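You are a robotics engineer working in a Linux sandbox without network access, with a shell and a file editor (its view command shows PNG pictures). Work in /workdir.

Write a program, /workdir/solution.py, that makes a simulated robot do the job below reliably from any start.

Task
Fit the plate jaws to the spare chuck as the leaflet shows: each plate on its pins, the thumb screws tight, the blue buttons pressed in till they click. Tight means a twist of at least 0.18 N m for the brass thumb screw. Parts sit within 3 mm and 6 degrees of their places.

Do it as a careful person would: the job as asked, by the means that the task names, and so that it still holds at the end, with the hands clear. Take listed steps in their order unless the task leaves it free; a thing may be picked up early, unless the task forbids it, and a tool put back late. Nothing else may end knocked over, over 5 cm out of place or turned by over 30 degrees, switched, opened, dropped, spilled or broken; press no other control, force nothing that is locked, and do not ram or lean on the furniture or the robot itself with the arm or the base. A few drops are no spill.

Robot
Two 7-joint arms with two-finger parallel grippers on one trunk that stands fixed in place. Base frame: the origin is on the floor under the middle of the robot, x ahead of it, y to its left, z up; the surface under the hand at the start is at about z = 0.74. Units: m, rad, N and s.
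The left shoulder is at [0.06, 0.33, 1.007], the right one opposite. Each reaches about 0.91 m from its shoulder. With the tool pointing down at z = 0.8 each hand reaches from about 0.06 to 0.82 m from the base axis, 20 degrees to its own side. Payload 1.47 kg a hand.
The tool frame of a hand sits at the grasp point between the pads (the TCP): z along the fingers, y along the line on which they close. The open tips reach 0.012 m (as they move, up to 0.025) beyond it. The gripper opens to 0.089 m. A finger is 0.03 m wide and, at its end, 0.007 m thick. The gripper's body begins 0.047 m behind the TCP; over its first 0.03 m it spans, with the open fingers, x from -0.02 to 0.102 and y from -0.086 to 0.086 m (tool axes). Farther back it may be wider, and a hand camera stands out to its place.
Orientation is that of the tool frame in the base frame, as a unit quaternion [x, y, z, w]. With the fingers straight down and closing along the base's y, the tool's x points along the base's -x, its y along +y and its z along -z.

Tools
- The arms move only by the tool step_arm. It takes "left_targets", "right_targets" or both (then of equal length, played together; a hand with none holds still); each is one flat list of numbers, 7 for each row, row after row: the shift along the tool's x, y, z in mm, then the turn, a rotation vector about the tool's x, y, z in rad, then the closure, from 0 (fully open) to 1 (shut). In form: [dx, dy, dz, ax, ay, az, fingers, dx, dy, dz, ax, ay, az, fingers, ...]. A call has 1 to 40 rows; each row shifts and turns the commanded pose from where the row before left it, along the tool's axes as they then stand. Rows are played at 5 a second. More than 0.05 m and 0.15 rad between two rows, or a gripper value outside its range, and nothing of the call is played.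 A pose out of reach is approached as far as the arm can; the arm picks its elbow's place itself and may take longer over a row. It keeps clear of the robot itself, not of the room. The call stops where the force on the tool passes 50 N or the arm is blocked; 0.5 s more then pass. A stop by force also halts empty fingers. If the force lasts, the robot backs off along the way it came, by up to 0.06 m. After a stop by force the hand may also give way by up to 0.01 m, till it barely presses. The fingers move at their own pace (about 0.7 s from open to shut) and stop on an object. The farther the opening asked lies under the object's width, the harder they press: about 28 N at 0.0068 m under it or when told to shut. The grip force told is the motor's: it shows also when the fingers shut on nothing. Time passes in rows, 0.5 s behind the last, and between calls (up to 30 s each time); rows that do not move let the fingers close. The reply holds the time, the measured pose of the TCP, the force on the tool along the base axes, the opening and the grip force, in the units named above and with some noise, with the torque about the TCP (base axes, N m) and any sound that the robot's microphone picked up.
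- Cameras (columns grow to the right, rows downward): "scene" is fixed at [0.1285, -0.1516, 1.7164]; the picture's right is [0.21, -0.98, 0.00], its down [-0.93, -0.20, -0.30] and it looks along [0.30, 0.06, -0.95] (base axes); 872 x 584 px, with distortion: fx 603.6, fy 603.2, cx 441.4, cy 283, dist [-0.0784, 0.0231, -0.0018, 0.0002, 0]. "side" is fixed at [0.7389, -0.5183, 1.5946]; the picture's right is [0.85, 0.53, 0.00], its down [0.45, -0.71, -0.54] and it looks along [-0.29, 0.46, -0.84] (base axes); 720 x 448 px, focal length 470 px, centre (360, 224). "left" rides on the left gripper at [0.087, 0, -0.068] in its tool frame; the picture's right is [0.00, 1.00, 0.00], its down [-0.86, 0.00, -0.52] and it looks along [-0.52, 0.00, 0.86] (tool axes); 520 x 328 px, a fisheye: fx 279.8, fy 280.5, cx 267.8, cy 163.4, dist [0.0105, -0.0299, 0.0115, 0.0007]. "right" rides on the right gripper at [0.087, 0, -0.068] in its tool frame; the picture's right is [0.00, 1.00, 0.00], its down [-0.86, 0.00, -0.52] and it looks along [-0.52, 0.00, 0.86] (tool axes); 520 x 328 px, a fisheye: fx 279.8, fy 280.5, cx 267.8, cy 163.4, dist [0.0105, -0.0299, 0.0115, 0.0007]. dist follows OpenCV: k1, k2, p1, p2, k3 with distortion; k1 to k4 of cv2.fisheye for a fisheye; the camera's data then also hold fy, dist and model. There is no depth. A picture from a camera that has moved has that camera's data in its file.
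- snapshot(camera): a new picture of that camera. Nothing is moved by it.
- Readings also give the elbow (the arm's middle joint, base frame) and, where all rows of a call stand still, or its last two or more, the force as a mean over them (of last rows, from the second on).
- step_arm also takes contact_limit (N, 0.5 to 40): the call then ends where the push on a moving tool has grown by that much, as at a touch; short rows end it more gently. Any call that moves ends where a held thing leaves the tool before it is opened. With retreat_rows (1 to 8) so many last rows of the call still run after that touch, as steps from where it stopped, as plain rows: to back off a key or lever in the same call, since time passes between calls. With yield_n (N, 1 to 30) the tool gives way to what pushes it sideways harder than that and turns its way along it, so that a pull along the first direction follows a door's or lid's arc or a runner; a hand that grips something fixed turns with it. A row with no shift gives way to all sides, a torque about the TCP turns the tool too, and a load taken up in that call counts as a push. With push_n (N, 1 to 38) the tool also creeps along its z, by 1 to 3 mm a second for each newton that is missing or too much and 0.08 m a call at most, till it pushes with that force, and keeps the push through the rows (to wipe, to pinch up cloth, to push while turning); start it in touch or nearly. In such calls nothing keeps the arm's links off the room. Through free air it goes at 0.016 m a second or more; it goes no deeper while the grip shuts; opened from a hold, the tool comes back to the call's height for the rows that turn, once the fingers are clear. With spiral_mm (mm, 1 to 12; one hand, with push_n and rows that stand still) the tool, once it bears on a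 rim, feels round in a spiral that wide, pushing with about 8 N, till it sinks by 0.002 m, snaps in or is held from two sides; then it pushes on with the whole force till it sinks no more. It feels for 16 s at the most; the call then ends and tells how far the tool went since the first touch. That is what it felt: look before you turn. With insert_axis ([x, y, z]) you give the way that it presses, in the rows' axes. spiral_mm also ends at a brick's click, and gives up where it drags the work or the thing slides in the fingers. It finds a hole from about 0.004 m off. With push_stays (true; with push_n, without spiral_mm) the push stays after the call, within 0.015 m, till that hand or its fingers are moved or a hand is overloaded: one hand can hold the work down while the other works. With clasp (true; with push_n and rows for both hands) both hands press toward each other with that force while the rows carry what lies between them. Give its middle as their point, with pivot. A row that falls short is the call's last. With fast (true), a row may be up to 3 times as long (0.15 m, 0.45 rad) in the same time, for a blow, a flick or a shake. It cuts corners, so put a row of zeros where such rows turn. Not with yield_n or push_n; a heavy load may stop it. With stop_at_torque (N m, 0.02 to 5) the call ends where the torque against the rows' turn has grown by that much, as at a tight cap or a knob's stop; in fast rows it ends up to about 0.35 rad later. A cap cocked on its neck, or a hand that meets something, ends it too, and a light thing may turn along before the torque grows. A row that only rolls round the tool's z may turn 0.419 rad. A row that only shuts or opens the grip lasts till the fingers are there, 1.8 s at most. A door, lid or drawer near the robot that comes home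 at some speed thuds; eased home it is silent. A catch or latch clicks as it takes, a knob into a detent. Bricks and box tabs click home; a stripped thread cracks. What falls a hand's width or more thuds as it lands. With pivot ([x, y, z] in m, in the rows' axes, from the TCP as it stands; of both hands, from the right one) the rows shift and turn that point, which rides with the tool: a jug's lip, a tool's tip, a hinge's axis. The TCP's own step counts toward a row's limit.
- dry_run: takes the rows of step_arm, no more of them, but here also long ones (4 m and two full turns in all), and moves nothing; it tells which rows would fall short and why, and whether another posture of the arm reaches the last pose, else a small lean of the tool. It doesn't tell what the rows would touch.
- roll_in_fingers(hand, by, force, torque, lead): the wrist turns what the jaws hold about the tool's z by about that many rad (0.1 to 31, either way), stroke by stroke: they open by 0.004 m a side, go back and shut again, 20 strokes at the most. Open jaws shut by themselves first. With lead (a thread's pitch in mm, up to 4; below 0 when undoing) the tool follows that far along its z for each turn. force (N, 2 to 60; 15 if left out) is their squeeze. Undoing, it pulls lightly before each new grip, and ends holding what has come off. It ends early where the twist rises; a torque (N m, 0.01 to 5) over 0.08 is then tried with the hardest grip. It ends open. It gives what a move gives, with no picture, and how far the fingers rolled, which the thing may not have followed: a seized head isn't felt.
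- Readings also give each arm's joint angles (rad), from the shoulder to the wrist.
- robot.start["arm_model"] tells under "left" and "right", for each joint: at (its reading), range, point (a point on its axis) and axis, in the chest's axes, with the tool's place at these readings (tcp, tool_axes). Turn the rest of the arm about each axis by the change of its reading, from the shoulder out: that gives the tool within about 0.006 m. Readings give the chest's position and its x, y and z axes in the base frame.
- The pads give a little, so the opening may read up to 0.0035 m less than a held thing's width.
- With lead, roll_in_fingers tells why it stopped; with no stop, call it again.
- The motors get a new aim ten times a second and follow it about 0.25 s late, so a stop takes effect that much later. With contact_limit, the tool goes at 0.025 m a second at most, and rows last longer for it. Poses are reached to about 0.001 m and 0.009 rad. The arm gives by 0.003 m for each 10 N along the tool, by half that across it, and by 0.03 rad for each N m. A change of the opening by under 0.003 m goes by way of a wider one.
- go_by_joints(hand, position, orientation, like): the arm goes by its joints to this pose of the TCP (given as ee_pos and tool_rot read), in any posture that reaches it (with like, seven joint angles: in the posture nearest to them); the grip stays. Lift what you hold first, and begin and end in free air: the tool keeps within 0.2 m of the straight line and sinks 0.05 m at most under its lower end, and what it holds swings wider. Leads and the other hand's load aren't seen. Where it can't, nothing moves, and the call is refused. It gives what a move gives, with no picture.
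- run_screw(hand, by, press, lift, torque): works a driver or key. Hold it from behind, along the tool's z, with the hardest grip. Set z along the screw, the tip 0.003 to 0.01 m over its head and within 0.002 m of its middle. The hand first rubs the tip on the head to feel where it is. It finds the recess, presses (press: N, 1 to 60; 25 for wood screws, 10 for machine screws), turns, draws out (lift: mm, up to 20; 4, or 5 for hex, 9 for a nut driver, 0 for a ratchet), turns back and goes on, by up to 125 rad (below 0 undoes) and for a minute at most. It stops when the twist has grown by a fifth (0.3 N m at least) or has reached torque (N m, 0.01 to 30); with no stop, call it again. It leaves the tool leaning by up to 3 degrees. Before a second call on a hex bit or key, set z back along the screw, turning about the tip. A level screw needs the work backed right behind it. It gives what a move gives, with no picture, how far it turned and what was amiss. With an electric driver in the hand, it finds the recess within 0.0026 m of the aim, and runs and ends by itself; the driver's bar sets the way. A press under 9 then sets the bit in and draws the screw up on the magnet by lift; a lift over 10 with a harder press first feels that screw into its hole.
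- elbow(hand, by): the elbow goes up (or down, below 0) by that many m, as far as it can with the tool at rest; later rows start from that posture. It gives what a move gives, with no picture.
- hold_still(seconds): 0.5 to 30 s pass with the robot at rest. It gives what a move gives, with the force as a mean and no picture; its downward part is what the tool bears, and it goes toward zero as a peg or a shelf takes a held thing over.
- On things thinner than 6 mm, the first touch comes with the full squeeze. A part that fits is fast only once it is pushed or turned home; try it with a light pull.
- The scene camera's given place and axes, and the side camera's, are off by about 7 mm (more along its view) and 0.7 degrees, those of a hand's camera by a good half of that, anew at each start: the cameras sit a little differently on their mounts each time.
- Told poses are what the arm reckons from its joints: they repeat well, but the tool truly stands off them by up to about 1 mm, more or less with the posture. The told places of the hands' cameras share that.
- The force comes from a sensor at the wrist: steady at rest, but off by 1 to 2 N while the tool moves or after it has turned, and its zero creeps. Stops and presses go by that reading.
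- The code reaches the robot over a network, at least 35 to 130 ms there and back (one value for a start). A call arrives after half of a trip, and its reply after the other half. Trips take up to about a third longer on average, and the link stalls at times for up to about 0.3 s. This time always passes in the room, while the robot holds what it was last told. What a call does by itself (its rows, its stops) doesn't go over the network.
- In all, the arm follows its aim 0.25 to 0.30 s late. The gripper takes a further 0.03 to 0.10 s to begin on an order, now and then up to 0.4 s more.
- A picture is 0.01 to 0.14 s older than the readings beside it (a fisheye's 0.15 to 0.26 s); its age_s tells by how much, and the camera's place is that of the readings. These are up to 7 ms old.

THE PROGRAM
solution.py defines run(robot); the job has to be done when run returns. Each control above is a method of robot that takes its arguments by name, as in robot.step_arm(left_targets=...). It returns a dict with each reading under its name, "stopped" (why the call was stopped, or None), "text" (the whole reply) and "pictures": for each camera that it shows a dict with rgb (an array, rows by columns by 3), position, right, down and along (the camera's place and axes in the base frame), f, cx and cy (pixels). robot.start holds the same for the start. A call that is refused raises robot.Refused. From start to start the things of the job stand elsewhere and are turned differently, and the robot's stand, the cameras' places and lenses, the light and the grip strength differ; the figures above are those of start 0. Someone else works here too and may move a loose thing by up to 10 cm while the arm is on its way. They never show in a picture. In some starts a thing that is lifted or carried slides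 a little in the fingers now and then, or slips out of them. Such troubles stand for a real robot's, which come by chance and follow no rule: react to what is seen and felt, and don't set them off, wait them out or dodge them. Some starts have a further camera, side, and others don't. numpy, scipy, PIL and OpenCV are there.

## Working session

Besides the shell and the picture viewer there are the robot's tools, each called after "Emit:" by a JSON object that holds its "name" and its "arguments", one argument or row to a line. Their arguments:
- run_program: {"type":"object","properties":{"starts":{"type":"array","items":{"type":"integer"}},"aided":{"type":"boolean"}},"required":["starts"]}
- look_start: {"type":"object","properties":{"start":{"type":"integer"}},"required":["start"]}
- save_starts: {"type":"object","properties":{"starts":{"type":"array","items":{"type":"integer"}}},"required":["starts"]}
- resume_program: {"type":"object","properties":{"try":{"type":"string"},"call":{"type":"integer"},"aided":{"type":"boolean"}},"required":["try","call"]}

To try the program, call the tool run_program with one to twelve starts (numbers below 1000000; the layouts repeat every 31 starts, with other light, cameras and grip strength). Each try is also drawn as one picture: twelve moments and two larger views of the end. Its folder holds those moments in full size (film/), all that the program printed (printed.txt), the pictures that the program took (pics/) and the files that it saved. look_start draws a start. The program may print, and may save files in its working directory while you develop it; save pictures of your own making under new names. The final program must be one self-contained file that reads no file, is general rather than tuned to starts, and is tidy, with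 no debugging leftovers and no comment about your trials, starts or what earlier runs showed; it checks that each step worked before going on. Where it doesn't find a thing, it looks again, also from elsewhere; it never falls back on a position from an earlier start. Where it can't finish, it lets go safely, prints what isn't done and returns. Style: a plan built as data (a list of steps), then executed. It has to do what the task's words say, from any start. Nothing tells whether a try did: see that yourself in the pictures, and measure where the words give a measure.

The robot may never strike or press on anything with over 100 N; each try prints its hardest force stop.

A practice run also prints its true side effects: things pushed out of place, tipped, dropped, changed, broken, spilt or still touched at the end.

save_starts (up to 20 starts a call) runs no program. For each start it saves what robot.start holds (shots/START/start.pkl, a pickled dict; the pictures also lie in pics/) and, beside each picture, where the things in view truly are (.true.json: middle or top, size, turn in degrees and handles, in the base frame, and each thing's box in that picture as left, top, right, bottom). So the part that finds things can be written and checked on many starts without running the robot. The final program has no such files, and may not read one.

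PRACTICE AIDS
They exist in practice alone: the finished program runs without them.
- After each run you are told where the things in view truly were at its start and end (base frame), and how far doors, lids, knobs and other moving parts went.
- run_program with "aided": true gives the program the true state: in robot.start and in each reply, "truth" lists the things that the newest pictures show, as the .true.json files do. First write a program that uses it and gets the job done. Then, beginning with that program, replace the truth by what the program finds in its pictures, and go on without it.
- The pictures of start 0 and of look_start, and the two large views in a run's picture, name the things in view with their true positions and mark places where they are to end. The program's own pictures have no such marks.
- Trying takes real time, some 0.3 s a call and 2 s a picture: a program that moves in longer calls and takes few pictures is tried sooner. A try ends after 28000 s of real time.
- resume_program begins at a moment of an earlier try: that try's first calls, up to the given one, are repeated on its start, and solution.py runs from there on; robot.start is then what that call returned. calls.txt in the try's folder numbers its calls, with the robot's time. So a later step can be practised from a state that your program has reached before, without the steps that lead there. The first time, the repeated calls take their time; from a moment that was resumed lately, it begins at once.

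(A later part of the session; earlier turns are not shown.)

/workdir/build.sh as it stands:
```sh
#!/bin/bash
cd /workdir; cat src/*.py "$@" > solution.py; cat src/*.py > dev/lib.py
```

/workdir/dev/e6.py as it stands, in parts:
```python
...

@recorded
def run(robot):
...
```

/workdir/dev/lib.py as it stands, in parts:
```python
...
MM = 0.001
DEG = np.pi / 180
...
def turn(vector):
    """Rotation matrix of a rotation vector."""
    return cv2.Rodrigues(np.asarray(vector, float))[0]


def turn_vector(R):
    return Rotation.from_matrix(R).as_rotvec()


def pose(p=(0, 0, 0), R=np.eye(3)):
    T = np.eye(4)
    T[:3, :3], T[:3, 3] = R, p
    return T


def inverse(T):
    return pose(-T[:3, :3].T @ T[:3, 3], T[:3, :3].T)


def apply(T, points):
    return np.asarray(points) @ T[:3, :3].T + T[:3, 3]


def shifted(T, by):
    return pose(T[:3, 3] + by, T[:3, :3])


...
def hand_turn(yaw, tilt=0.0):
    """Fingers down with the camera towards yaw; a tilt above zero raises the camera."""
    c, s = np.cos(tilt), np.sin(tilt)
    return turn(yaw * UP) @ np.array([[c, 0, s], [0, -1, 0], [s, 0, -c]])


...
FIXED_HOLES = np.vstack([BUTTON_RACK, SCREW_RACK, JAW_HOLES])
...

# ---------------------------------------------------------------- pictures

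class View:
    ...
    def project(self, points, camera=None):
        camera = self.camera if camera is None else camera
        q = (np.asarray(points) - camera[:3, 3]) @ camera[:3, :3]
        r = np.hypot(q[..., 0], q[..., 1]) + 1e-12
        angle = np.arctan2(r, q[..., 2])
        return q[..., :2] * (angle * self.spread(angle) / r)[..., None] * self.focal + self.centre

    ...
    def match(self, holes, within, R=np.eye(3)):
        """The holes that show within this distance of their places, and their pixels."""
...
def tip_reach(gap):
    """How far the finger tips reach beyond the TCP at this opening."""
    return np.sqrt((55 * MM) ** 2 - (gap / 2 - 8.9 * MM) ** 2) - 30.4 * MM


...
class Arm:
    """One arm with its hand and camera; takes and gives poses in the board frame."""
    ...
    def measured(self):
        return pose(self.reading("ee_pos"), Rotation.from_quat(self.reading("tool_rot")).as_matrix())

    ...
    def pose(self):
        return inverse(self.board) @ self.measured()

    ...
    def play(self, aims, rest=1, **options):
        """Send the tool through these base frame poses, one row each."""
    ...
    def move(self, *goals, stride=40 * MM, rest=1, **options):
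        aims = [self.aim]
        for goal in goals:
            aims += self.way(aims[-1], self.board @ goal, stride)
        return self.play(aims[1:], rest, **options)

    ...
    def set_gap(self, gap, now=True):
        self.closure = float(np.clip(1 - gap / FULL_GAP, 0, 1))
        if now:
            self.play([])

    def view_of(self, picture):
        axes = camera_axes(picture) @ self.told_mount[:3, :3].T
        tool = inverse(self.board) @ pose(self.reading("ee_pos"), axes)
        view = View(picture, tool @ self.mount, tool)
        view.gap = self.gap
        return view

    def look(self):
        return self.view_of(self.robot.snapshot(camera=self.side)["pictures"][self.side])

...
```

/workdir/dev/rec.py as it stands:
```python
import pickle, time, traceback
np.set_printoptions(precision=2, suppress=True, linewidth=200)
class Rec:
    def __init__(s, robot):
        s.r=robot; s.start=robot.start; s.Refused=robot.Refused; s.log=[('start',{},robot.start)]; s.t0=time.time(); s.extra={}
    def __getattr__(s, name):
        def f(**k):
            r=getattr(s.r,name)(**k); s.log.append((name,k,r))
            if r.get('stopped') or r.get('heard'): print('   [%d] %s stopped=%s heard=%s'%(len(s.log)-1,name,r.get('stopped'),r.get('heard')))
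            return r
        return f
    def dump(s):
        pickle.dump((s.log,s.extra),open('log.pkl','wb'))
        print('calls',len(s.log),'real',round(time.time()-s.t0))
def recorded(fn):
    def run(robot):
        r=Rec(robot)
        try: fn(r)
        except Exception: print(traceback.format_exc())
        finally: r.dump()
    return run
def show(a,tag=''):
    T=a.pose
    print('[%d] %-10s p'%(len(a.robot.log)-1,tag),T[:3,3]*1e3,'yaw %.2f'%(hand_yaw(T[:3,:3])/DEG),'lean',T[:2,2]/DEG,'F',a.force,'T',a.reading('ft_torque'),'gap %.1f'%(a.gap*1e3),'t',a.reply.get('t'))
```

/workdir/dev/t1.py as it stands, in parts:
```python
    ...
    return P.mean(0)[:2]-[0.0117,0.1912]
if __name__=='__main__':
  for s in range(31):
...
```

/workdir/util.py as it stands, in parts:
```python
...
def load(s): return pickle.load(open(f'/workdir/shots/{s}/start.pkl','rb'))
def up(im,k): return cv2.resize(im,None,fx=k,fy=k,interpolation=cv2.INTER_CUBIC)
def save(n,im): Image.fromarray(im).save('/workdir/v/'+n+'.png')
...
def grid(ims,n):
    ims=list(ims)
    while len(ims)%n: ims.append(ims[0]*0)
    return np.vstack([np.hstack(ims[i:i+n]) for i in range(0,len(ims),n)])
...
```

Emit:
{"name": "run_program", "arguments": {
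  "starts": [1]
}}

```text
start 1: the program ran to its end; ended at 93 s after 58 calls; force stops 0; side effects: jaw plate is still touched; picture: runs/009_start1/film.png
truly, at the start (base frame, m): aluminium jaw plate middle [0.373, 0.273, 0.765], turned -90.0 degrees; aluminium jaw plate middle [0.521, 0.273, 0.765], turned -90.0 degrees; aluminium jaw plate middle [0.373, 0.18, 0.765], turned -90.0 degrees; aluminium jaw plate middle [0.521, 0.18, 0.765], turned -90.0 degrees; brass thumb screw middle [0.276, 0.067, 0.757], turned 0.0 degrees; brass thumb screw middle [0.281, -0.063, 0.757], turned -148.0 degrees; brass thumb screw middle [0.334, 0.045, 0.769], turned 67.0 degrees; brass thumb screw middle [0.499, -0.236, 0.769], turned -134.0 degrees; blue rubber button middle [0.574, 0.122, 0.765], turned 15.0 degrees; blue rubber button middle [0.341, -0.021, 0.765], turned 149.0 degrees; blue rubber button middle [0.33, -0.256, 0.753], turned -71.0 degrees; blue rubber button middle [0.513, -0.074, 0.765], turned 120.0 degrees; blue rubber button middle [0.284, -0.155, 0.753], turned -164.0 degrees; blue rubber button middle [0.555, -0.02, 0.765], turned 100.0 degrees; blue rubber button middle [0.445, -0.26, 0.749], turned 179.0 degrees; blue rubber button middle [0.576, -0.221, 0.765], turned -130.0 degrees
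truly, at the end (base frame, m): aluminium jaw plate middle [0.373, 0.273, 0.765], turned -90.0 degrees; aluminium jaw plate middle [0.521, 0.273, 0.765], turned -90.0 degrees; aluminium jaw plate middle [0.435, 0.102, 0.817], turned 90.0 degrees; aluminium jaw plate middle [0.521, 0.18, 0.765], turned -90.0 degrees; brass thumb screw middle [0.276, 0.067, 0.757], turned 0.0 degrees; brass thumb screw middle [0.281, -0.063, 0.757], turned -148.0 degrees; brass thumb screw middle [0.334, 0.045, 0.769], turned 67.0 degrees; brass thumb screw middle [0.499, -0.236, 0.769], turned -134.0 degrees; blue rubber button middle [0.574, 0.122, 0.765], turned 15.0 degrees; blue rubber button middle [0.341, -0.021, 0.765], turned 149.0 degrees; blue rubber button middle [0.33, -0.256, 0.753], turned -71.0 degrees; blue rubber button middle [0.513, -0.074, 0.765], turned 120.0 degrees; blue rubber button middle [0.284, -0.155, 0.753], turned -164.0 degrees; blue rubber button middle [0.555, -0.02, 0.765], turned 100.0 degrees; blue rubber button middle [0.445, -0.26, 0.749], turned 179.0 degrees; blue rubber button middle [0.576, -0.221, 0.765], turned -130.0 degrees
  -54.22 201.36] yaw 19.91 lean [ 0.05 -0.13] F [-0.9  0.1 -0. ] T [-0.09 -0.06  0.05] gap 88.8 t 40.3
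[ 0.   -0.03  0.2 ] True
[19]            p [  1.05 -32.82 200.64] yaw 89.95 lean [ 0.03 -0.18] F [-0.7 -0.6  0.2] T [ 0.03 -0.05  0.03] gap 88.8 t 43.3
[ 0.   -0.04  0.16] True
[21]            p [  0.66 -38.24 158.04] yaw 89.95 lean [-0.05 -0.1 ] F [-0.3 -0.1  0.1] T [-0.04  0.    0.03] gap 88.8 t 44.6
cal 9.91566377 [434.17  35.08 739.98] [-0.02  0.14  0.41] [-0.14 -2.95 -6.49]
plate [-59.91 158.89  30.37] [  0.07  -0.15 -89.86] (5, np.float64(0.024567570127091203))
[25]            p [-59.83 145.94  43.51] yaw -0.07 lean [-0.09 -0.33] F [-0.5 -0.1  0.3] T [-0.05  0.01  0.04] gap 72.8 t 59.7
[27] shut       p [-59.64 145.74  43.71] yaw -0.07 lean [ 0.03 -0.21] F [-0.4 -0.3  0.2] T [-0.02  0.03  0.04] gap 55.2 t 62.8
[28] lifted     p [-59.96 145.52 132.91] yaw -0.07 lean [ 0.03 -0.21] F [-0.6  0.1 -1.4] T [-0.08 -0.01  0.04] gap 55.2 t 64.7
held [  0.08 -13.83  13.22] [127.53 126.91  -0.17] (5, np.float64(0.015848856377059396))
[30]            p [  0.71  68.18 123.54] yaw 179.59 lean [-0.32 -0.55] F [ 0.1 -0.2 -1.2] T [0.04 0.   0.  ] gap 55.2 t 70.7
[31]            p [  0.76  68.29 102.74] yaw 179.70 lean [-0.2  -0.55] F [ 0.3 -0.1 -1.3] T [ 0.02  0.05 -0.01] gap 55.2 t 71.7
reg [ 5  7 14 15] 0.027379449358411058 [-0.87  0.47 -0.64]
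plate [-0.32 54.73 89.06] [-0.32  0.68 89.88] (5, np.float64(0.007946915140352074))
[39] aligned    p [  1.15  67.58 104.54] yaw 179.70 lean [ 0.14 -0.21] F [-0.1  0.2 -1.3] T [-0.02  0.   -0.01] gap 55.2 t 78.1
 miss [-0.15 -0.18  0.59]
reg [ 5  7 14 15] 0.06924518570421662 [-0.7  0.6 -0.5]
plate [ 0.29 54.26 90.91] [-0.18  0.15 89.9 ] (5, np.float64(0.01126777290407665))
[47] aligned    p [  1.16  67.78 104.44] yaw 179.70 lean [ 0.14 -0.21] F [-0.09  0.4  -1.2 ] T [-0.05 -0.02 -0.01] gap 55.2 t 84.5
 miss [-0.31 -0.5   0.54]
reg [ 5  7 14 15] 0.03530551039853371 [-0.8   0.67 -0.5 ]
plate [ 0.21 54.52 90.81] [-0.19  0.23 89.91] (5, np.float64(0.006672472378123815))
[55] aligned    p [  1.24  66.38 104.74] yaw 179.59 lean [ 0.14 -0.21] F [-0.3  0.2 -1.2] T [-0.02 -0.04 -0.01] gap 55.2 t 90.8
 miss [-0.32  0.82  0.25]
plate [ 0.52 52.99 90.73] [-0.21  0.28 89.83] (5, np.float64(0.010389748747008076))
[57] down       p [ 1.27 66.69 95.74] yaw 179.59 lean [ 0.26 -0.21] F [-1.9   1.01  4.4 ] T [ 0.05  0.01 -0.02] gap 55.2 t 93.1
plate [ 0.07 53.73 82.48] [-0.15  0.25 89.87] (5, np.float64(0.015526000442742174))
calls 59 real 147
```

```bash
cd /workdir && head -30 runs/009_start1/printed.txt; cat runs/009_start1/calls.txt | head -70 | cut -c1-150
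```

```text
15.382203181395989 [0.43 0.04 0.  ]
[-0.   -0.17  0.19] True
[2]            p [  -0.89 -172.27  184.7 ] yaw 89.90 lean [ 0.1  24.13] F [-0.5  0.4  0.2] T [ 0.03 -0.06 -0.04] gap 88.8 t 7.4
[ 0.01 -0.15  0.16] True
[4]            p [   9.51 -149.77  157.8 ] yaw -0.02 lean [10.05 -0.23] F [-0.6  0.5  0.2] T [ 0.08 -0.1  -0.04] gap 88.8 t 10.9
[ 0.   -0.18  0.18] True
[6]            p [   0.91 -178.17  179.7 ] yaw -90.00 lean [0.   0.16] F [-0.4  0.3  0. ] T [ 0.08 -0.07 -0.01] gap 88.8 t 14.5
[-0.04 -0.14  0.13] True
[8]            p [ -38.99 -141.67  125.1 ] yaw -90.10 lean [ -0.1  -24.13] F [-0.3  0.4  0.3] T [ 0.07 -0.06 -0.02] gap 88.8 t 16.2
[ 0.03 -0.13  0.15] True
[10]            p [  33.41 -125.77  145.6 ] yaw 59.90 lean [-0.06  0.1 ] F [-0.3  0.4  0.3] T [ 0.08 -0.06 -0.02] gap 88.8 t 21.5
cal 7.393995309 [434.57  35.48 739.98] [0.02 0.03 0.13] [-1.94 -1.32  6.39]
[-0.   -0.04  0.21] True
[13]            p [ -3.16 -38.31 204.03] yaw -90.30 lean [ -0.14 -23.84] F [-0.7 -0.2 -0. ] T [-0.05 -0.04  0.07] gap 88.8 t 35.0
[ 0.01 -0.08  0.21] True
[15]            p [ 14.44 -82.75 207.36] yaw -40.00 lean [ 7.56 -7.02] F [-0.3  0.1 -0.1] T [-0.09  0.03  0.05] gap 88.8 t 37.5
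[ 0.04 -0.05  0.2 ] True
[17]            p [ 44.2  -54.22 201.36] yaw 19.91 lean [ 0.05 -0.13] F [-0.9  0.1 -0. ] T [-0.09 -0.06  0.05] gap 88.8 t 40.3
[ 0.   -0.03  0.2 ] True
[19]            p [  1.05 -32.82 200.64] yaw 89.95 lean [ 0.03 -0.18] F [-0.7 -0.6  0.2] T [ 0.03 -0.05  0.03] gap 88.8 t 43.3
[ 0.   -0.04  0.16] True
[21]            p [  0.66 -38.24 158.04] yaw 89.95 lean [-0.05 -0.1 ] F [-0.3 -0.1  0.1] T [-0.04  0.    0.03] gap 88.8 t 44.6
cal 9.91566377 [434.17  35.08 739.98] [-0.02  0.14  0.41] [-0.14 -2.95 -6.49]
plate [-59.91 158.89  30.37] [  0.07  -0.15 -89.86] (5, np.float64(0.024567570127091203))
[25]            p [-59.83 145.94  43.51] yaw -0.07 lean [-0.09 -0.33] F [-0.5 -0.1  0.3] T [-0.05  0.01  0.04] gap 72.8 t 59.7
[27] shut       p [-59.64 145.74  43.71] yaw -0.07 lean [ 0.03 -0.21] F [-0.4 -0.3  0.2] T [-0.02  0.03  0.04] gap 55.2 t 62.8
[28] lifted     p [-59.96 145.52 132.91] yaw -0.07 lean [ 0.03 -0.21] F [-0.6  0.1 -1.4] T [-0.08 -0.01  0.04] gap 55.2 t 64.7
held [  0.08 -13.83  13.22] [127.53 126.91  -0.17] (5, np.float64(0.015848856377059396))
[30]            p [  0.71  68.18 123.54] yaw 179.59 lean [-0.32 -0.55] F [ 0.1 -0.2 -1.2] T [0.04 0.   0.  ] gap 55.2 t 70.7
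[31]            p [  0.76  68.29 102.74] yaw 179.70 lean [-0.2  -0.55] F [ 0.3 -0.1 -1.3] T [ 0.02  0.05 -0.01] gap 55.2 t 71.7
1 3.9 s go_by_joints
2 7.4 s step_arm
3 7.5 s snapshot
4 10.9 s step_arm
5 11.0 s snapshot
6 14.5 s step_arm
7 14.6 s snapshot
8 16.2 s step_arm
9 16.3 s snapshot
10 21.5 s step_arm
11 21.6 s snapshot
12 31.9 s step_arm
13 35.0 s step_arm
14 35.0 s snapshot
15 37.5 s step_arm
16 37.6 s snapshot
17 40.3 s step_arm
18 40.4 s snapshot
19 43.3 s step_arm
20 43.4 s snapshot
21 44.6 s step_arm
22 44.7 s snapshot
23 58.1 s step_arm
24 58.2 s snapshot
25 59.7 s step_arm
26 61.5 s step_arm
27 62.8 s step_arm
28 64.7 s step_arm
29 64.8 s snapshot
30 70.7 s step_arm
31 71.7 s step_arm
32 71.8 s snapshot
33 73.0 s step_arm
34 73.8 s step_arm
35 74.7 s step_arm
36 75.5 s step_arm
37 76.4 s step_arm
38 77.2 s step_arm
39 78.1 s step_arm
40 78.2 s snapshot
41 79.3 s step_arm
42 80.2 s step_arm
43 81.1 s step_arm
44 81.9 s step_arm
45 82.8 s step_arm
46 83.6 s step_arm
47 84.5 s step_arm
48 84.6 s snapshot
49 85.7 s step_arm
50 86.6 s step_arm
51 87.4 s step_arm
52 88.3 s step_arm
53 89.1 s step_arm
54 90.0 s step_arm
55 90.8 s step_arm
56 90.9 s snapshot
57 93.1 s step_arm
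58 93.2 s snapshot
```

```bash
cd /workdir && cat > dev/pics.py <<'EOF'
import sys; sys.path[:0]=['dev','.']
from util import *
def getlog(run): return pickle.load(open(f'/workdir/runs/{run}/log.pkl','rb'))
if __name__=='__main__':
    import glob
    run=glob.glob('/workdir/runs/'+sys.argv[1]+'*')[0].split('/')[-1]
    log,extra=getlog(run)
    want=[int(x) for x in sys.argv[3:]]
    ims=[]
    for i,(n,k,r) in enumerate(log):
        if n=='snapshot' and (not want or i in want):
            im=np.array(list(r['pictures'].values())[0]['rgb']).copy()
            if im.shape[:2]!=(328,520): im=cv2.resize(im,(520,328))
            cv2.putText(im,str(i),(4,16),0,0.6,(255,255,0),2); ims.append(im)
    n=int(sys.argv[2]); g=grid(ims,n)
    if n==1 and len(ims)<=2: g=up(g,2)
    save('a',g); print(len(ims))
EOF
python3 dev/pics.py 009 3
```

```text
17
```

View /workdir/v/a.png

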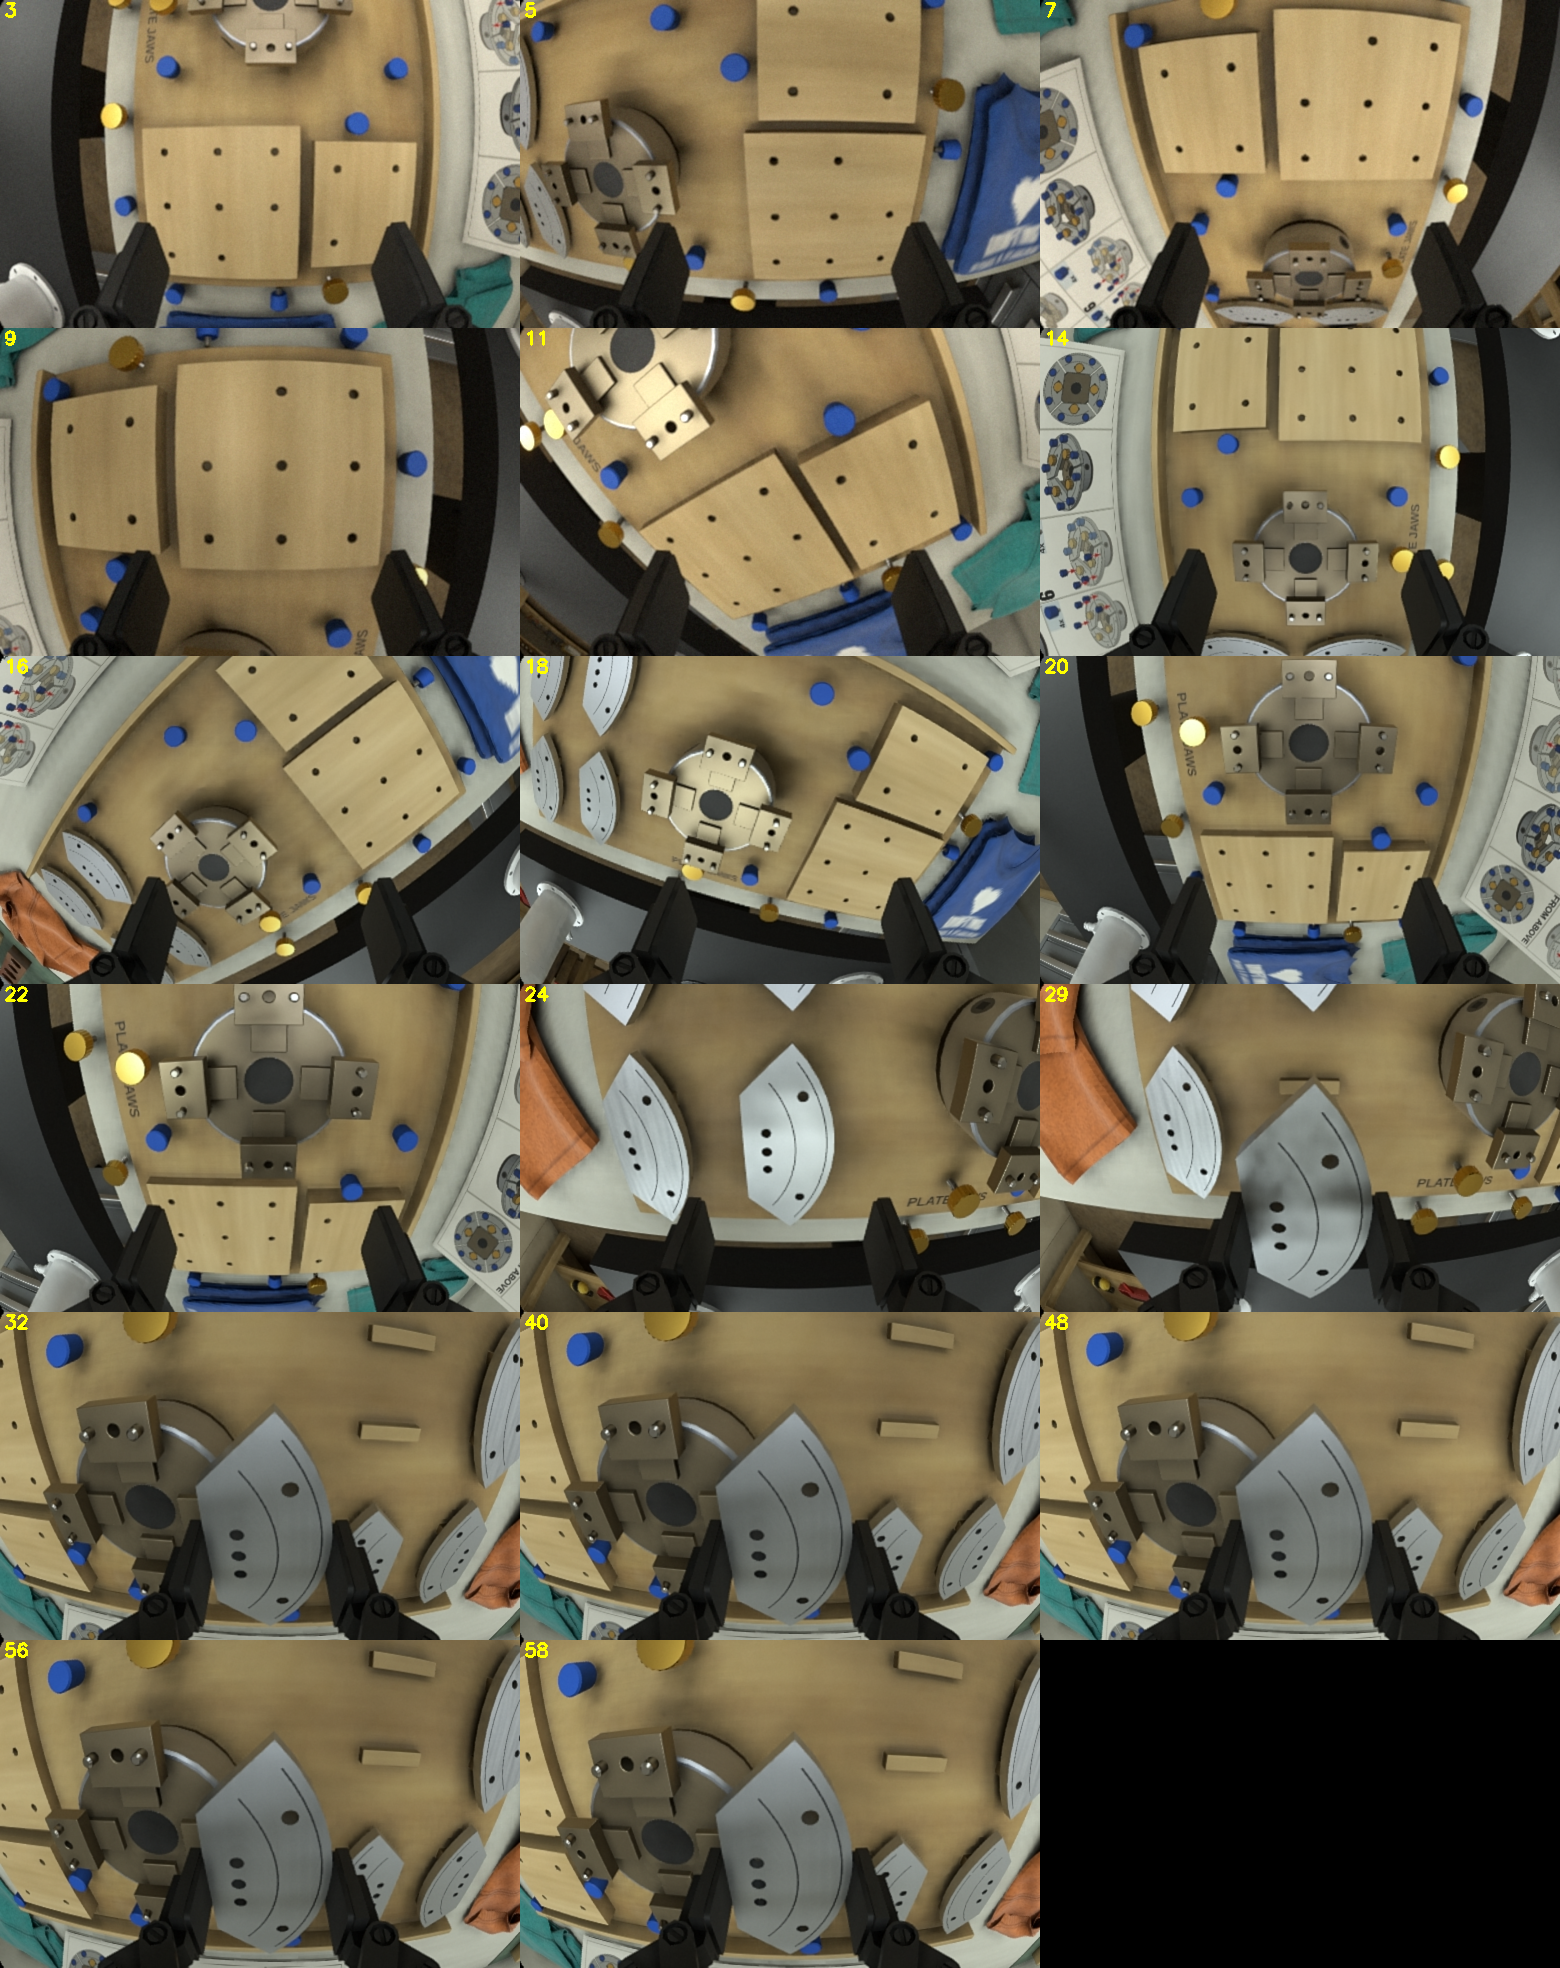

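```bash
cd /workdir && cat > dev/rep.py <<'EOF'
import sys,glob; sys.path[:0]=['dev','.']
from lib import *
from util import *
np.set_printoptions(precision=2, suppress=True, linewidth=200)
def getlog(run):
    return pickle.load(open(glob.glob('/workdir/runs/'+run+'*')[0]+'/log.pkl','rb'))
class Fake:
    def __init__(s,start): s.start=start
def views_of(log,arms,want=None):
    out={}
    for i,(n,k,r) in enumerate(log):
        if n=='snapshot':
            if k['camera'] in arms and (want is None or i in want): out[i]=(k['camera'],arms[k['camera']].view_of(r['pictures'][k['camera']]))
        elif 'left_ee_pos' in r:
            for a in arms.values(): a.reply=r
    return out
def arms_of(log,extra=None):
    f=Fake(log[0][2]); arms={s:Arm(f,s) for s in ('left','right')}
    if extra:
        for s,c in (('left','L'),('right','R')):
            if c+'b' in extra: arms[s].board=extra[c+'b']; arms[s].mount=extra[c+'m']
    return arms
EOF
cat > dev/t2.py <<'EOF'
from rep import *
log,ex=getlog('009'); arms=arms_of(log,ex); V=views_of(log,arms)
for i,(side,v) in V.items():
    kept,px=v.match(FIXED_HOLES,4*MM)
    if len(kept)<4: print(i,side,len(kept)); continue
    def moved(x):
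        c=v.tool[:3,3]; R=turn(x[3:]*0.001); return pose(c-R@c+x[:3]*MM,R)
    f=lambda x:(v.project(FIXED_HOLES[kept,:3],moved(x)@v.camera)-px).ravel()
    r=least_squares(f,np.zeros(6))
    r3=least_squares(lambda x:f(np.r_[x,0,0,0]),np.zeros(3))
    print(i,side,len(kept),kept,'raw rms %.2f'%np.sqrt(np.mean(f(np.zeros(6))**2)),'t-only %.2f'%np.sqrt(np.mean(r3.fun**2)),r3.x,'pnp %.3f'%np.sqrt(np.mean(r.fun**2)),r.x[:3],r.x[3:]*0.0573)
EOF
cd dev && python3 t2.py
```

```text
3 right 12 [ 0  1  2  3  4  5  6  7  8  9 11 15] raw rms 0.24 t-only 0.15 [-0.11 -0.09  0.43] pnp 0.144 [-0.25  0.29  0.39] [-0.14 -0.05  0.03]
5 right 16 [ 0  1  2  3  4  5  6  7  8  9 10 11 12 13 14 15] raw rms 0.25 t-only 0.11 [0.12 0.25 0.03] pnp 0.099 [0.08 0.14 0.01] [ 0.04 -0.01 -0.04]
7 right 13 [ 0  1  2  3  4  5  6  7  8  9 10 11 13] raw rms 0.18 t-only 0.11 [-0.18  0.04  0.02] pnp 0.103 [-0.29 -0.15 -0.02] [ 0.07 -0.04 -0.  ]
9 right 12 [ 0  1  2  3  4  5  6  7  8  9 10 11] raw rms 0.12 t-only 0.10 [ 0.03 -0.01 -0.13] pnp 0.068 [ 0.08  0.61 -0.39] [-0.33  0.01 -0.03]
11 right 12 [ 0  2  4  5  6  7  8  9 10 11 14 15] raw rms 0.28 t-only 0.18 [ 0.13 -0.18 -0.26] pnp 0.152 [-0.07  0.04 -0.29] [-0.08 -0.07  0.08]
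14 left 14 [ 1  2  4  5  6  7  8  9 10 11 12 13 14 15] raw rms 0.16 t-only 0.14 [-0.07 -0.04  0.2 ] pnp 0.088 [-0.34  0.53 -0.12] [-0.17 -0.12 -0.08]
16 left 15 [ 0  1  2  3  4  5  6  7  8  9 11 12 13 14 15] raw rms 0.19 t-only 0.11 [-0.05  0.23 -0.17] pnp 0.090 [-0.52  0.17 -0.04] [ 0.01 -0.16 -0.03]
18 left 12 [ 1  4  5  7  8  9 10 11 12 13 14 15] raw rms 0.26 t-only 0.13 [ 0.2  -0.1  -0.29] pnp 0.112 [ 0.57 -0.19 -0.31] [ 0.02  0.12 -0.01]
20 left 11 [ 1  3  4  5  6  7  9 12 13 14 15] raw rms 0.29 t-only 0.16 [-0.21  0.06  0.56] pnp 0.134 [-0.3   0.07  0.6 ] [ 0.01 -0.02  0.07]
22 left 8 [ 2  5  7  9 12 13 14 15] raw rms 0.22 t-only 0.16 [ 0.12 -0.12 -0.25] pnp 0.152 [ 0.22 -0.21 -0.17] [ 0.06  0.05 -0.01]
24 left 2
29 left 2
32 left 5 [ 5  7  9 14 15] raw rms 1.09 t-only 0.16 [-1.21  0.83  0.21] pnp 0.128 [-1.08  0.68 -0.38] [-0.13  0.03  0.02]
40 left 4 [ 5  7 14 15] raw rms 1.04 t-only 0.14 [-1.03  0.8   0.17] pnp 0.069 [-0.7   0.61 -0.52] [-0.15  0.09 -0.04]
48 left 4 [ 5  7 14 15] raw rms 1.08 t-only 0.14 [-1.11  0.84  0.25] pnp 0.033 [-0.79  0.69 -0.52] [-0.18  0.16 -0.02]
56 left 4 [ 5  7 14 15] raw rms 1.16 t-only 0.20 [-1.02  0.81 -0.01] pnp 0.057 [-0.52  0.57 -0.94] [-0.21  0.17 -0.08]
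58 left 4 [ 5  7 13 14] raw rms 2.65 t-only 0.66 [-2.32  3.44  3.35] pnp 0.235 [-2.65  3.33  4.46] [0.51 0.11 0.08]
```

```bash
cd /workdir && python3 - <<'EOF'
src=open('dev/e6.py').read()
open('dev/fits.py','w').write(src[:src.index('@recorded')])
EOF
cat > dev/mkstate.py <<'EOF'
# usage: mkstate.py RUN  -> dev/state.py with the calibration of that run
import sys,base64,pickle
from rep import *
log,ex=getlog(sys.argv[1]); arms=arms_of(log,ex)
st={s:dict(board=a.board.tolist(),mount=a.mount.tolist(),told_mount=a.told_mount.tolist()) for s,a in arms.items()}
open('/workdir/dev/state.py','w').write('STATE=%r\n'%st+'''
def restore(robot):
    out=[]
    for s in ('left','right'):
        if 'pictures' not in robot.start or s not in robot.start['pictures']:
            robot.start.setdefault('pictures',{})[s]=robot.r.snapshot(camera=s)['pictures'][s]
        a=Arm(robot,s)
        for k,v in STATE[s].items(): setattr(a,k,np.array(v))
        out.append(a)
    return out
''')
EOF
(cd dev && python3 mkstate.py 009)
cat > dev/e7.py <<'EOF'
@recorded
def run(robot):
    L,Rr=restore(robot); L.closure=1
    show(L)
    seat=np.array([0.95,67.3,95.3])*MM; R0=L.pose[:3,:3]
    def test(name,off,fn):
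        g=pose(seat+[off[0]*MM,off[1]*MM,0.0095],R0)
        L.move(shifted(g,[0,0,0.004])); L.move(g); p0=L.pose[:3,3]; t0=L.reply['t']
        fn(); print('%-8s off'%name,((p0-seat)*1e3)[:2],'end',(L.pose[:3,3]-seat)*1e3,'F',L.force,'gap %.1f'%(L.gap*1e3),'dt %.1f'%(L.reply['t']-t0))
        L.move(shifted(L.pose,[0,0,0.012]),stride=0.006)
    def plain(): L.play([shifted(L.aim,[0,0,-0.002*k]) for k in range(1,7)],contact_limit=15)
    def yld(): L.play([],rest=12,push_n=12,yield_n=1)
    def spi(): L.play([],rest=2,push_n=12,spiral_mm=2)
    for name,fn in (('plain',plain),('yield',yld),('spiral',spi)):
        for off in [(1,0),(0,1.2),(-1.5,0),(0,-1.8),(1.6,1.6)]:
            test(name,off,fn)
    v=L.look()
EOF
./build.sh dev/rec.py dev/fits.py dev/state.py dev/e7.py
```

```text
(no output)
```

Emit:
{"name": "resume_program", "arguments": {
  "try": "009_start1",
  "call": 55
}}

```text
start 1: the program ran to its end; ended at 233 s after 63 calls; force stops 0; side effects: jaw plate is still touched; picture: runs/010_start1/film.png
truly, at the start (base frame, m): aluminium jaw plate middle [0.373, 0.273, 0.765], turned -90.0 degrees; aluminium jaw plate middle [0.521, 0.273, 0.765], turned -90.0 degrees; aluminium jaw plate middle [0.373, 0.18, 0.765], turned -90.0 degrees; aluminium jaw plate middle [0.521, 0.18, 0.765], turned -90.0 degrees; brass thumb screw middle [0.276, 0.067, 0.757], turned 0.0 degrees; brass thumb screw middle [0.281, -0.063, 0.757], turned -148.0 degrees; brass thumb screw middle [0.334, 0.045, 0.769], turned 67.0 degrees; brass thumb screw middle [0.499, -0.236, 0.769], turned -134.0 degrees; blue rubber button middle [0.574, 0.122, 0.765], turned 15.0 degrees; blue rubber button middle [0.341, -0.021, 0.765], turned 149.0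 degrees; blue rubber button middle [0.33, -0.256, 0.753], turned -71.0 degrees; blue rubber button middle [0.513, -0.074, 0.765], turned 120.0 degrees; blue rubber button middle [0.284, -0.155, 0.753], turned -164.0 degrees; blue rubber button middle [0.555, -0.02, 0.765], turned 100.0 degrees; blue rubber button middle [0.445, -0.26, 0.749], turned 179.0 degrees; blue rubber button middle [0.576, -0.221, 0.765], turned -130.0 degrees
truly, at the end (base frame, m): aluminium jaw plate middle [0.373, 0.273, 0.765], turned -90.0 degrees; aluminium jaw plate middle [0.521, 0.273, 0.765], turned -90.0 degrees; aluminium jaw plate middle [0.435, 0.103, 0.832], turned 90.0 degrees; aluminium jaw plate middle [0.521, 0.18, 0.765], turned -90.0 degrees; brass thumb screw middle [0.276, 0.067, 0.757], turned 0.0 degrees; brass thumb screw middle [0.281, -0.063, 0.757], turned -148.0 degrees; brass thumb screw middle [0.334, 0.045, 0.769], turned 67.0 degrees; brass thumb screw middle [0.499, -0.236, 0.769], turned -134.0 degrees; blue rubber button middle [0.574, 0.122, 0.765], turned 15.0 degrees; blue rubber button middle [0.341, -0.021, 0.765], turned 149.0 degrees; blue rubber button middle [0.33, -0.256, 0.753], turned -71.0 degrees; blue rubber button middle [0.513, -0.074, 0.765], turned 120.0 degrees; blue rubber button middle [0.284, -0.155, 0.753], turned -164.0 degrees; blue rubber button middle [0.555, -0.02, 0.765], turned 100.0 degrees; blue rubber button middle [0.445, -0.26, 0.749], turned 179.0 degrees; blue rubber button middle [0.576, -0.221, 0.765], turned -130.0 degrees
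[0]            p [  1.35  66.68 104.74] yaw 179.59 lean [ 0.14 -0.21] F [-0.3  0.2 -1.2] T [-0.02 -0.04 -0.01] gap 55.2 t 90.8
   [3] step_arm stopped=stopped in row 7 (left hand): the force on the tool changed by as much as was asked; the commanded pose now lies on the row's line, as far along as the tool got heard=None
plain    off [0.9  0.28] end [ 0.31 -0.52  6.04] F [-0.2  0.2 -1.3] gap 55.2 dt 1.9
plain    off [0.61 0.78] end [0.33 0.39 0.44] F [-3.52 -0.88  4.79] gap 55.2 dt 2.1
plain    off [-1.7  0.1] end [-0.57  0.29  0.34] F [1.6  0.49 3.  ] gap 55.2 dt 2.0
   [15] step_arm stopped=stopped in row 7 (left hand): the force on the tool changed by as much as was asked; the commanded pose now lies on the row's line, as far along as the tool got heard=None
plain    off [-0.01 -1.91] end [ 2.49 -2.93  7.55] F [-0.2  0.7  0.4] gap 55.2 dt 2.0
   [19] step_arm stopped=stopped in row 6 (left hand): the force on the tool changed by as much as was asked; the commanded pose now lies on the row's line, as far along as the tool got heard=None
plain    off [1.11 1.68] end [2.81 0.87 7.35] F [ 0.6 -0.1 -0.6] gap 55.2 dt 2.0
yield    off [-0.3   0.39] end [0.23 0.19 0.34] F [-0.72  1.1  11.7 ] gap 55.2 dt 3.1
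yield    off [-1.58  2.2 ] end [-1.27  0.9   0.34] F [0.58 0.09 9.6 ] gap 55.2 dt 3.1
yield    off [-3.09  1.01] end [-2.07  0.8   0.13] F [-1.53  0.51 11.8 ] gap 55.2 dt 3.0
yield    off [-0.8  -0.51] end [ 0.2  -1.02  7.14] F [0.88 0.59 9.6 ] gap 54.8 dt 3.0
yield    off [1.41 0.78] end [2.91 0.17 6.55] F [-1.42  2.01 12.8 ] gap 55.2 dt 3.0
spiral   off [ 0.9  -0.22] end [ 0.49 -2.52  6.94] F [ 1.18 -0.31  5.4 ] gap 54.8 dt 17.5
   [47] step_arm stopped=stopped in row 2 (left hand): it sank and bears again, or is held from two sides; the commanded pose is now the measured one heard=None
spiral   off [0.1  0.48] end [-2.46  1.51 -0.07] F [-0.2 -0.2  0.2] gap 55.2 dt 5.7
   [51] step_arm stopped=stopped in row 2 (left hand): it sank and bears again, or is held from two sides; the commanded pose is now the measured one heard=None
spiral   off [-1.6 -0.5] end [-2.57  1.31 -0.17] F [-0.4  0.1  1. ] gap 55.2 dt 5.5
spiral   off [ 0.19 -2.02] end [-0.42 -4.51  6.84] F [ 1.69 -0.01  4.8 ] gap 55.2 dt 17.5
spiral   off [2.11 1.37] end [ 2.2  -0.63  6.65] F [2.49 0.78 5.61] gap 55.2 dt 17.5
calls 62 real 308
```

```bash
cd /workdir && cat > dev/t3.py <<'EOF'
from rep import *
log,ex=getlog('009'); arms=arms_of(log,ex); L=arms['left']
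cmd=None
for i,(n,k,r) in enumerate(log):
    if 'left_ee_pos' not in r: continue
    L.reply=r; M=L.measured()
    if n=='go_by_joints': cmd=pose(k['position'],Rotation.from_quat(k['orientation']).as_matrix())
    if n=='step_arm' and 'left_targets' in k:
        for row in np.reshape(k['left_targets'],(-1,7)): cmd=cmd@pose(row[:3]*MM,turn(row[3:6]))
        print(i,len(k['left_targets'])//7,'cmd',cmd[:3,3]*1e3,'meas',M[:3,3]*1e3,'err',(M[:3,3]-cmd[:3,3])*1e3,turn_vector(M[:3,:3]@cmd[:3,:3].T)*1e3,np.array(r['left_joint angles'])*1e3)
print(r.keys()); print(log[55][2]['text'])
EOF
cd dev && python3 t3.py
```

```text
13 12 cmd [431.73  -2.6  944.75] meas [431.6  -2.9 944. ] err [-0.13 -0.3  -0.75] [ 5.69 -1.18  0.34] [  201.   -28.   414.  2231.   541.   756. -1323.]
15 9 cmd [449.18 -47.3  947.01] meas [449.3 -47.3 947.3] err [0.12 0.   0.29] [-5.38 -0.16  0.46] [ 326.  148.  466. 1990.  -99.  841.  145.]
17 10 cmd [479.33 -18.98 941.01] meas [479.  -18.7 941.3] err [-0.33  0.28  0.29] [ 3.41 -2.06 -1.27] [ 403.  284.  326. 1773.  -99. 1098. 1110.]
19 11 cmd [435.75   2.65 940.97] meas [435.8   2.6 940.6] err [ 0.05 -0.05 -0.37] [ 2.55 -1.71 -0.48] [ 496.  120.  230. 1976.  -30. 1045. 2313.]
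21 3 cmd [435.77  -3.46 898.22] meas [435.4  -2.8 898. ] err [-0.37  0.66 -0.22] [ 3.96 -0.3  -0.48] [ 504.  185.  230. 2028.  -49.  935. 2334.]
23 14 cmd [371.27 178.71 843.29] meas [371.1 179.8 843.6] err [-0.17  1.09  0.31] [-0.02  0.31 -0.81] [ 375. -208.   75. 2656.   33.  693.  428.]
25 4 cmd [373.34 179.46 783.66] meas [373.4 180.6 783.6] err [ 0.06  1.14 -0.06] [-0.03  0.3  -3.34] [ 365.  -17.   79. 2690.   16.  469.  435.]
26 1 cmd [373.34 179.46 783.66] meas [373.6 180.4 783.8] err [0.26 0.94 0.14] [ 1.98 -1.69 -3.34] [ 365.  -19.   79. 2691.   12.  469.  440.]
27 3 cmd [373.34 179.46 783.66] meas [373.6 180.4 783.8] err [0.26 0.94 0.14] [ 1.98 -1.69 -3.34] [ 365.  -19.   79. 2691.   12.  469.  440.]
28 6 cmd [373.45 180.09 873.65] meas [373.5 180.2 873. ] err [ 0.05  0.11 -0.65] [ 1.98 -1.69 -3.34] [ 367. -272.   79. 2615.   35.  798.  422.]
30 26 cmd [434.21 102.83 865.1 ] meas [434.7 103.3 863.5] err [ 0.49  0.47 -1.6 ] [-1.73  4.7  -1.97] [  562.    42.   -23.  2313.    17.   787. -2615.]
31 2 cmd [434.13 102.7  844.6 ] meas [434.7 103.4 842.7] err [ 0.57  0.7  -1.9 ] [-1.73  2.71  0.04] [  560.    84.   -21.  2334.    19.   724. -2616.]
33 2 cmd [435.   102.25 845.25] meas [435.3 102.8 843.6] err [ 0.3   0.55 -1.65] [ 0.53 -3.21 -3.7 ] [  564.    84.   -21.  2330.     7.   726. -2602.]
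34 1 cmd [434.79 102.09 846.14] meas [435.3 103.  844.7] err [ 0.51  0.91 -1.44] [ 0.53 -3.21 -1.7 ] [  564.    82.   -21.  2330.     7.   730. -2602.]
35 1 cmd [434.58 101.8  846.14] meas [435.3 103.  844.6] err [ 0.72  1.2  -1.54] [ 0.53 -3.21 -1.7 ] [  564.    82.   -21.  2330.     7.   730. -2602.]
36 1 cmd [434.37 101.51 846.15] meas [434.4 101.9 844.9] err [ 0.03  0.39 -1.25] [ 0.53 -3.21 -3.7 ] [  565.    80.   -19.  2330.     7.   731. -2599.]
37 1 cmd [434.69 101.88 846.14] meas [434.5 102.  844.9] err [-0.19  0.12 -1.24] [ 0.53 -3.21 -1.7 ] [  565.    80.   -19.  2330.     7.   731. -2601.]
38 1 cmd [434.96 102.19 846.14] meas [435.2 102.8 844.5] err [ 0.24  0.61 -1.64] [ 0.53 -3.21 -1.7 ] [  564.    82.   -21.  2330.     7.   730. -2602.]
39 1 cmd [434.81 102.02 846.14] meas [435.1 102.7 844.5] err [ 0.29  0.68 -1.64] [ 0.53 -3.21 -1.7 ] [  564.    82.   -21.  2330.     7.   730. -2602.]
41 2 cmd [434.85 102.13 845.09] meas [435.1 102.8 844.1] err [ 0.25  0.67 -0.99] [ 1.95 -1.54 -1.42] [  564.    82.   -21.  2330.     7.   728. -2602.]
42 1 cmd [434.66 101.89 845.6 ] meas [435.1 102.8 844.1] err [ 0.44  0.91 -1.5 ] [ 1.95 -1.54 -1.42] [  564.    82.   -21.  2330.     7.   728. -2602.]
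43 1 cmd [434.48 101.65 846.1 ] meas [434.5 101.9 845. ] err [ 0.02  0.25 -1.1 ] [ 1.94 -1.55 -3.42] [  565.    80.   -19.  2330.     7.   730. -2599.]
44 1 cmd [434.66 101.94 846.1 ] meas [434.6 102.  844.9] err [-0.06  0.06 -1.2 ] [ 1.95 -1.54 -1.42] [  564.    80.   -19.  2330.     7.   730. -2601.]
45 1 cmd [434.78 102.18 846.1 ] meas [434.6 102.  844.9] err [-0.18 -0.18 -1.2 ] [ 1.95 -1.54 -1.42] [  564.    80.   -19.  2330.     7.   730. -2601.]
46 1 cmd [434.9  102.41 846.1 ] meas [435.2 103.  844.4] err [ 0.3   0.59 -1.7 ] [ 1.95 -1.54 -1.42] [  564.    82.   -19.  2330.     7.   730. -2602.]
47 1 cmd [434.65 102.05 846.1 ] meas [435.1 102.9 844.4] err [ 0.45  0.85 -1.7 ] [ 1.95 -1.54 -1.42] [  564.    82.   -19.  2330.     7.   730. -2602.]
49 2 cmd [434.92 102.05 845.1 ] meas [436.1 102.4 843.8] err [ 1.18  0.35 -1.3 ] [ 1.03 -0.74 -1.2 ] [  564.    86.   -19.  2327.     7.   728. -2602.]
50 1 cmd [434.18 102.01 845.8 ] meas [434.5 102.2 844.8] err [ 0.32  0.19 -1.  ] [ 1.03 -0.74 -3.2 ] [  564.    80.   -19.  2330.     7.   730. -2601.]
51 1 cmd [434.41 102.08 845.8 ] meas [434.6 102.3 844.7] err [ 0.19  0.22 -1.1 ] [ 1.03 -0.74 -1.2 ] [  564.    80.   -19.  2330.     7.   730. -2601.]
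52 1 cmd [434.57 102.09 845.8 ] meas [434.6 102.3 844.7] err [ 0.03  0.21 -1.1 ] [ 1.03 -0.74 -1.2 ] [  564.    80.   -19.  2330.     7.   730. -2601.]
53 1 cmd [434.73 102.1  845.8 ] meas [434.6 102.2 844.7] err [-0.13  0.1  -1.1 ] [ 1.03 -0.74 -1.2 ] [  564.    80.   -19.  2330.     7.   730. -2601.]
54 1 cmd [434.9  102.17 845.79] meas [435.2 103.2 844.2] err [ 0.3   1.03 -1.59] [ 1.03 -0.74 -1.2 ] [  562.    82.   -19.  2330.     7.   728. -2602.]
55 1 cmd [434.7  101.64 846.25] meas [435.2 101.5 844.7] err [ 0.5  -0.14 -1.55] [ 1.03 -0.74 -3.2 ] [  564.    84.   -17.  2327.     7.   731. -2601.]
57 7 cmd [434.69 101.57 834.25] meas [435.2 101.8 835.7] err [0.51 0.23 1.45] [ 1.03 -2.74 -3.19] [  562.   101.   -17.  2337.     7.   702. -2601.]
dict_keys(['stopped', 'text', 'taken', 'pictures'])
t: 90.8
left_ee_pos: [0.4352, 0.1015, 0.8447]
left_tool_rot: [0.0, 1.0, -0.002, 0.0]
left_ft_force: [-0.3, 0.2, -1.2]
left_ft_torque: [-0.02, -0.04, -0.01]
left_finger_gap: 0.0552
left_gripper_force: 27.6
left_joint angles: [0.564, 0.084, -0.017, 2.327, 0.007, 0.731, -2.601]
left_elbow: [0.125, 0.2899, 1.295]
right_ee_pos: [0.3505, -0.4223, 1.0001]
right_tool_rot: [0.707, 0.708, -0.001, 0.001]
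right_ft_force: [-1.0, 0.3, 0.2]
right_ft_torque: [0.08, -0.16, -0.01]
right_finger_gap: 0.0888
right_gripper_force: 0.0
right_joint angles: [0.436, -0.733, -0.579, 2.461, -0.387, 1.344, -1.497]
right_elbow: [-0.0759, -0.4249, 1.254]
left joints allow a turn about the tool's z of: [0.349, -5.585]
chest position: [0.0001, -0.0, 1.007]
chest axes: [[1.0, 0.0, 0.0], [0.0, 1.0, 0.0], [0.0, 0.0, 1.0]]
```

```bash
cd /workdir
cat > dev/e8.py <<'EOF'
def rep(r): print({k:v for k,v in r.items() if not k.startswith(('left_','right_','chest','text','pictures','left j','right j'))})
@recorded
def run(robot):
    L,R=restore(robot); L.closure=1
    base=lambda p,yaw: inverse(L.board)@pose(p,hand_turn(yaw))
    L.set_gap(70*MM); L.play([],rest=2); L.move(shifted(L.pose,[0,0,0.06])); L.look()
    L.move(base([0.35,0.40,1.0],-90*DEG))
    p=apply(inverse(R.board),[0.334,0.045,0.752]); print(p)
    def at(p,tip,gap,yaw): return pose([p[0],p[1],tip+tip_reach(gap)],hand_turn(yaw))
    R.set_gap(45*MM,False)
    R.move(at(p,0.14,0.026,0)); R.look()
    R.move(at(p,0.075,0.026,0)); R.look()
    R.move(at(p,0.035,0.026,0),stride=0.02); show(R); R.look()
    R.set_gap(0); R.play([],rest=2); show(R,'shut'); R.look()
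    R.move(at(p,0.13,0.026,0),stride=0.02); show(R); R.look()
    h=np.array([0,0.054])
    R.move(at(h,0.125,0.026,0)); show(R); R.look()
    # tip is 23 below finger tips
    R.move(at(h,0.0818+0.023+0.003,0.026,0)); show(R); R.look()
    R.play([shifted(R.aim,[0,0,-0.001*k]) for k in range(1,8)],contact_limit=3); show(R,'touch'); R.look()
    r=R.play([],rest=2,push_n=6,spiral_mm=3); rep(r); show(R,'spiral'); R.look()
EOF
./build.sh dev/rec.py dev/fits.py dev/state.py dev/e8.py
```

```text
(no output)
```

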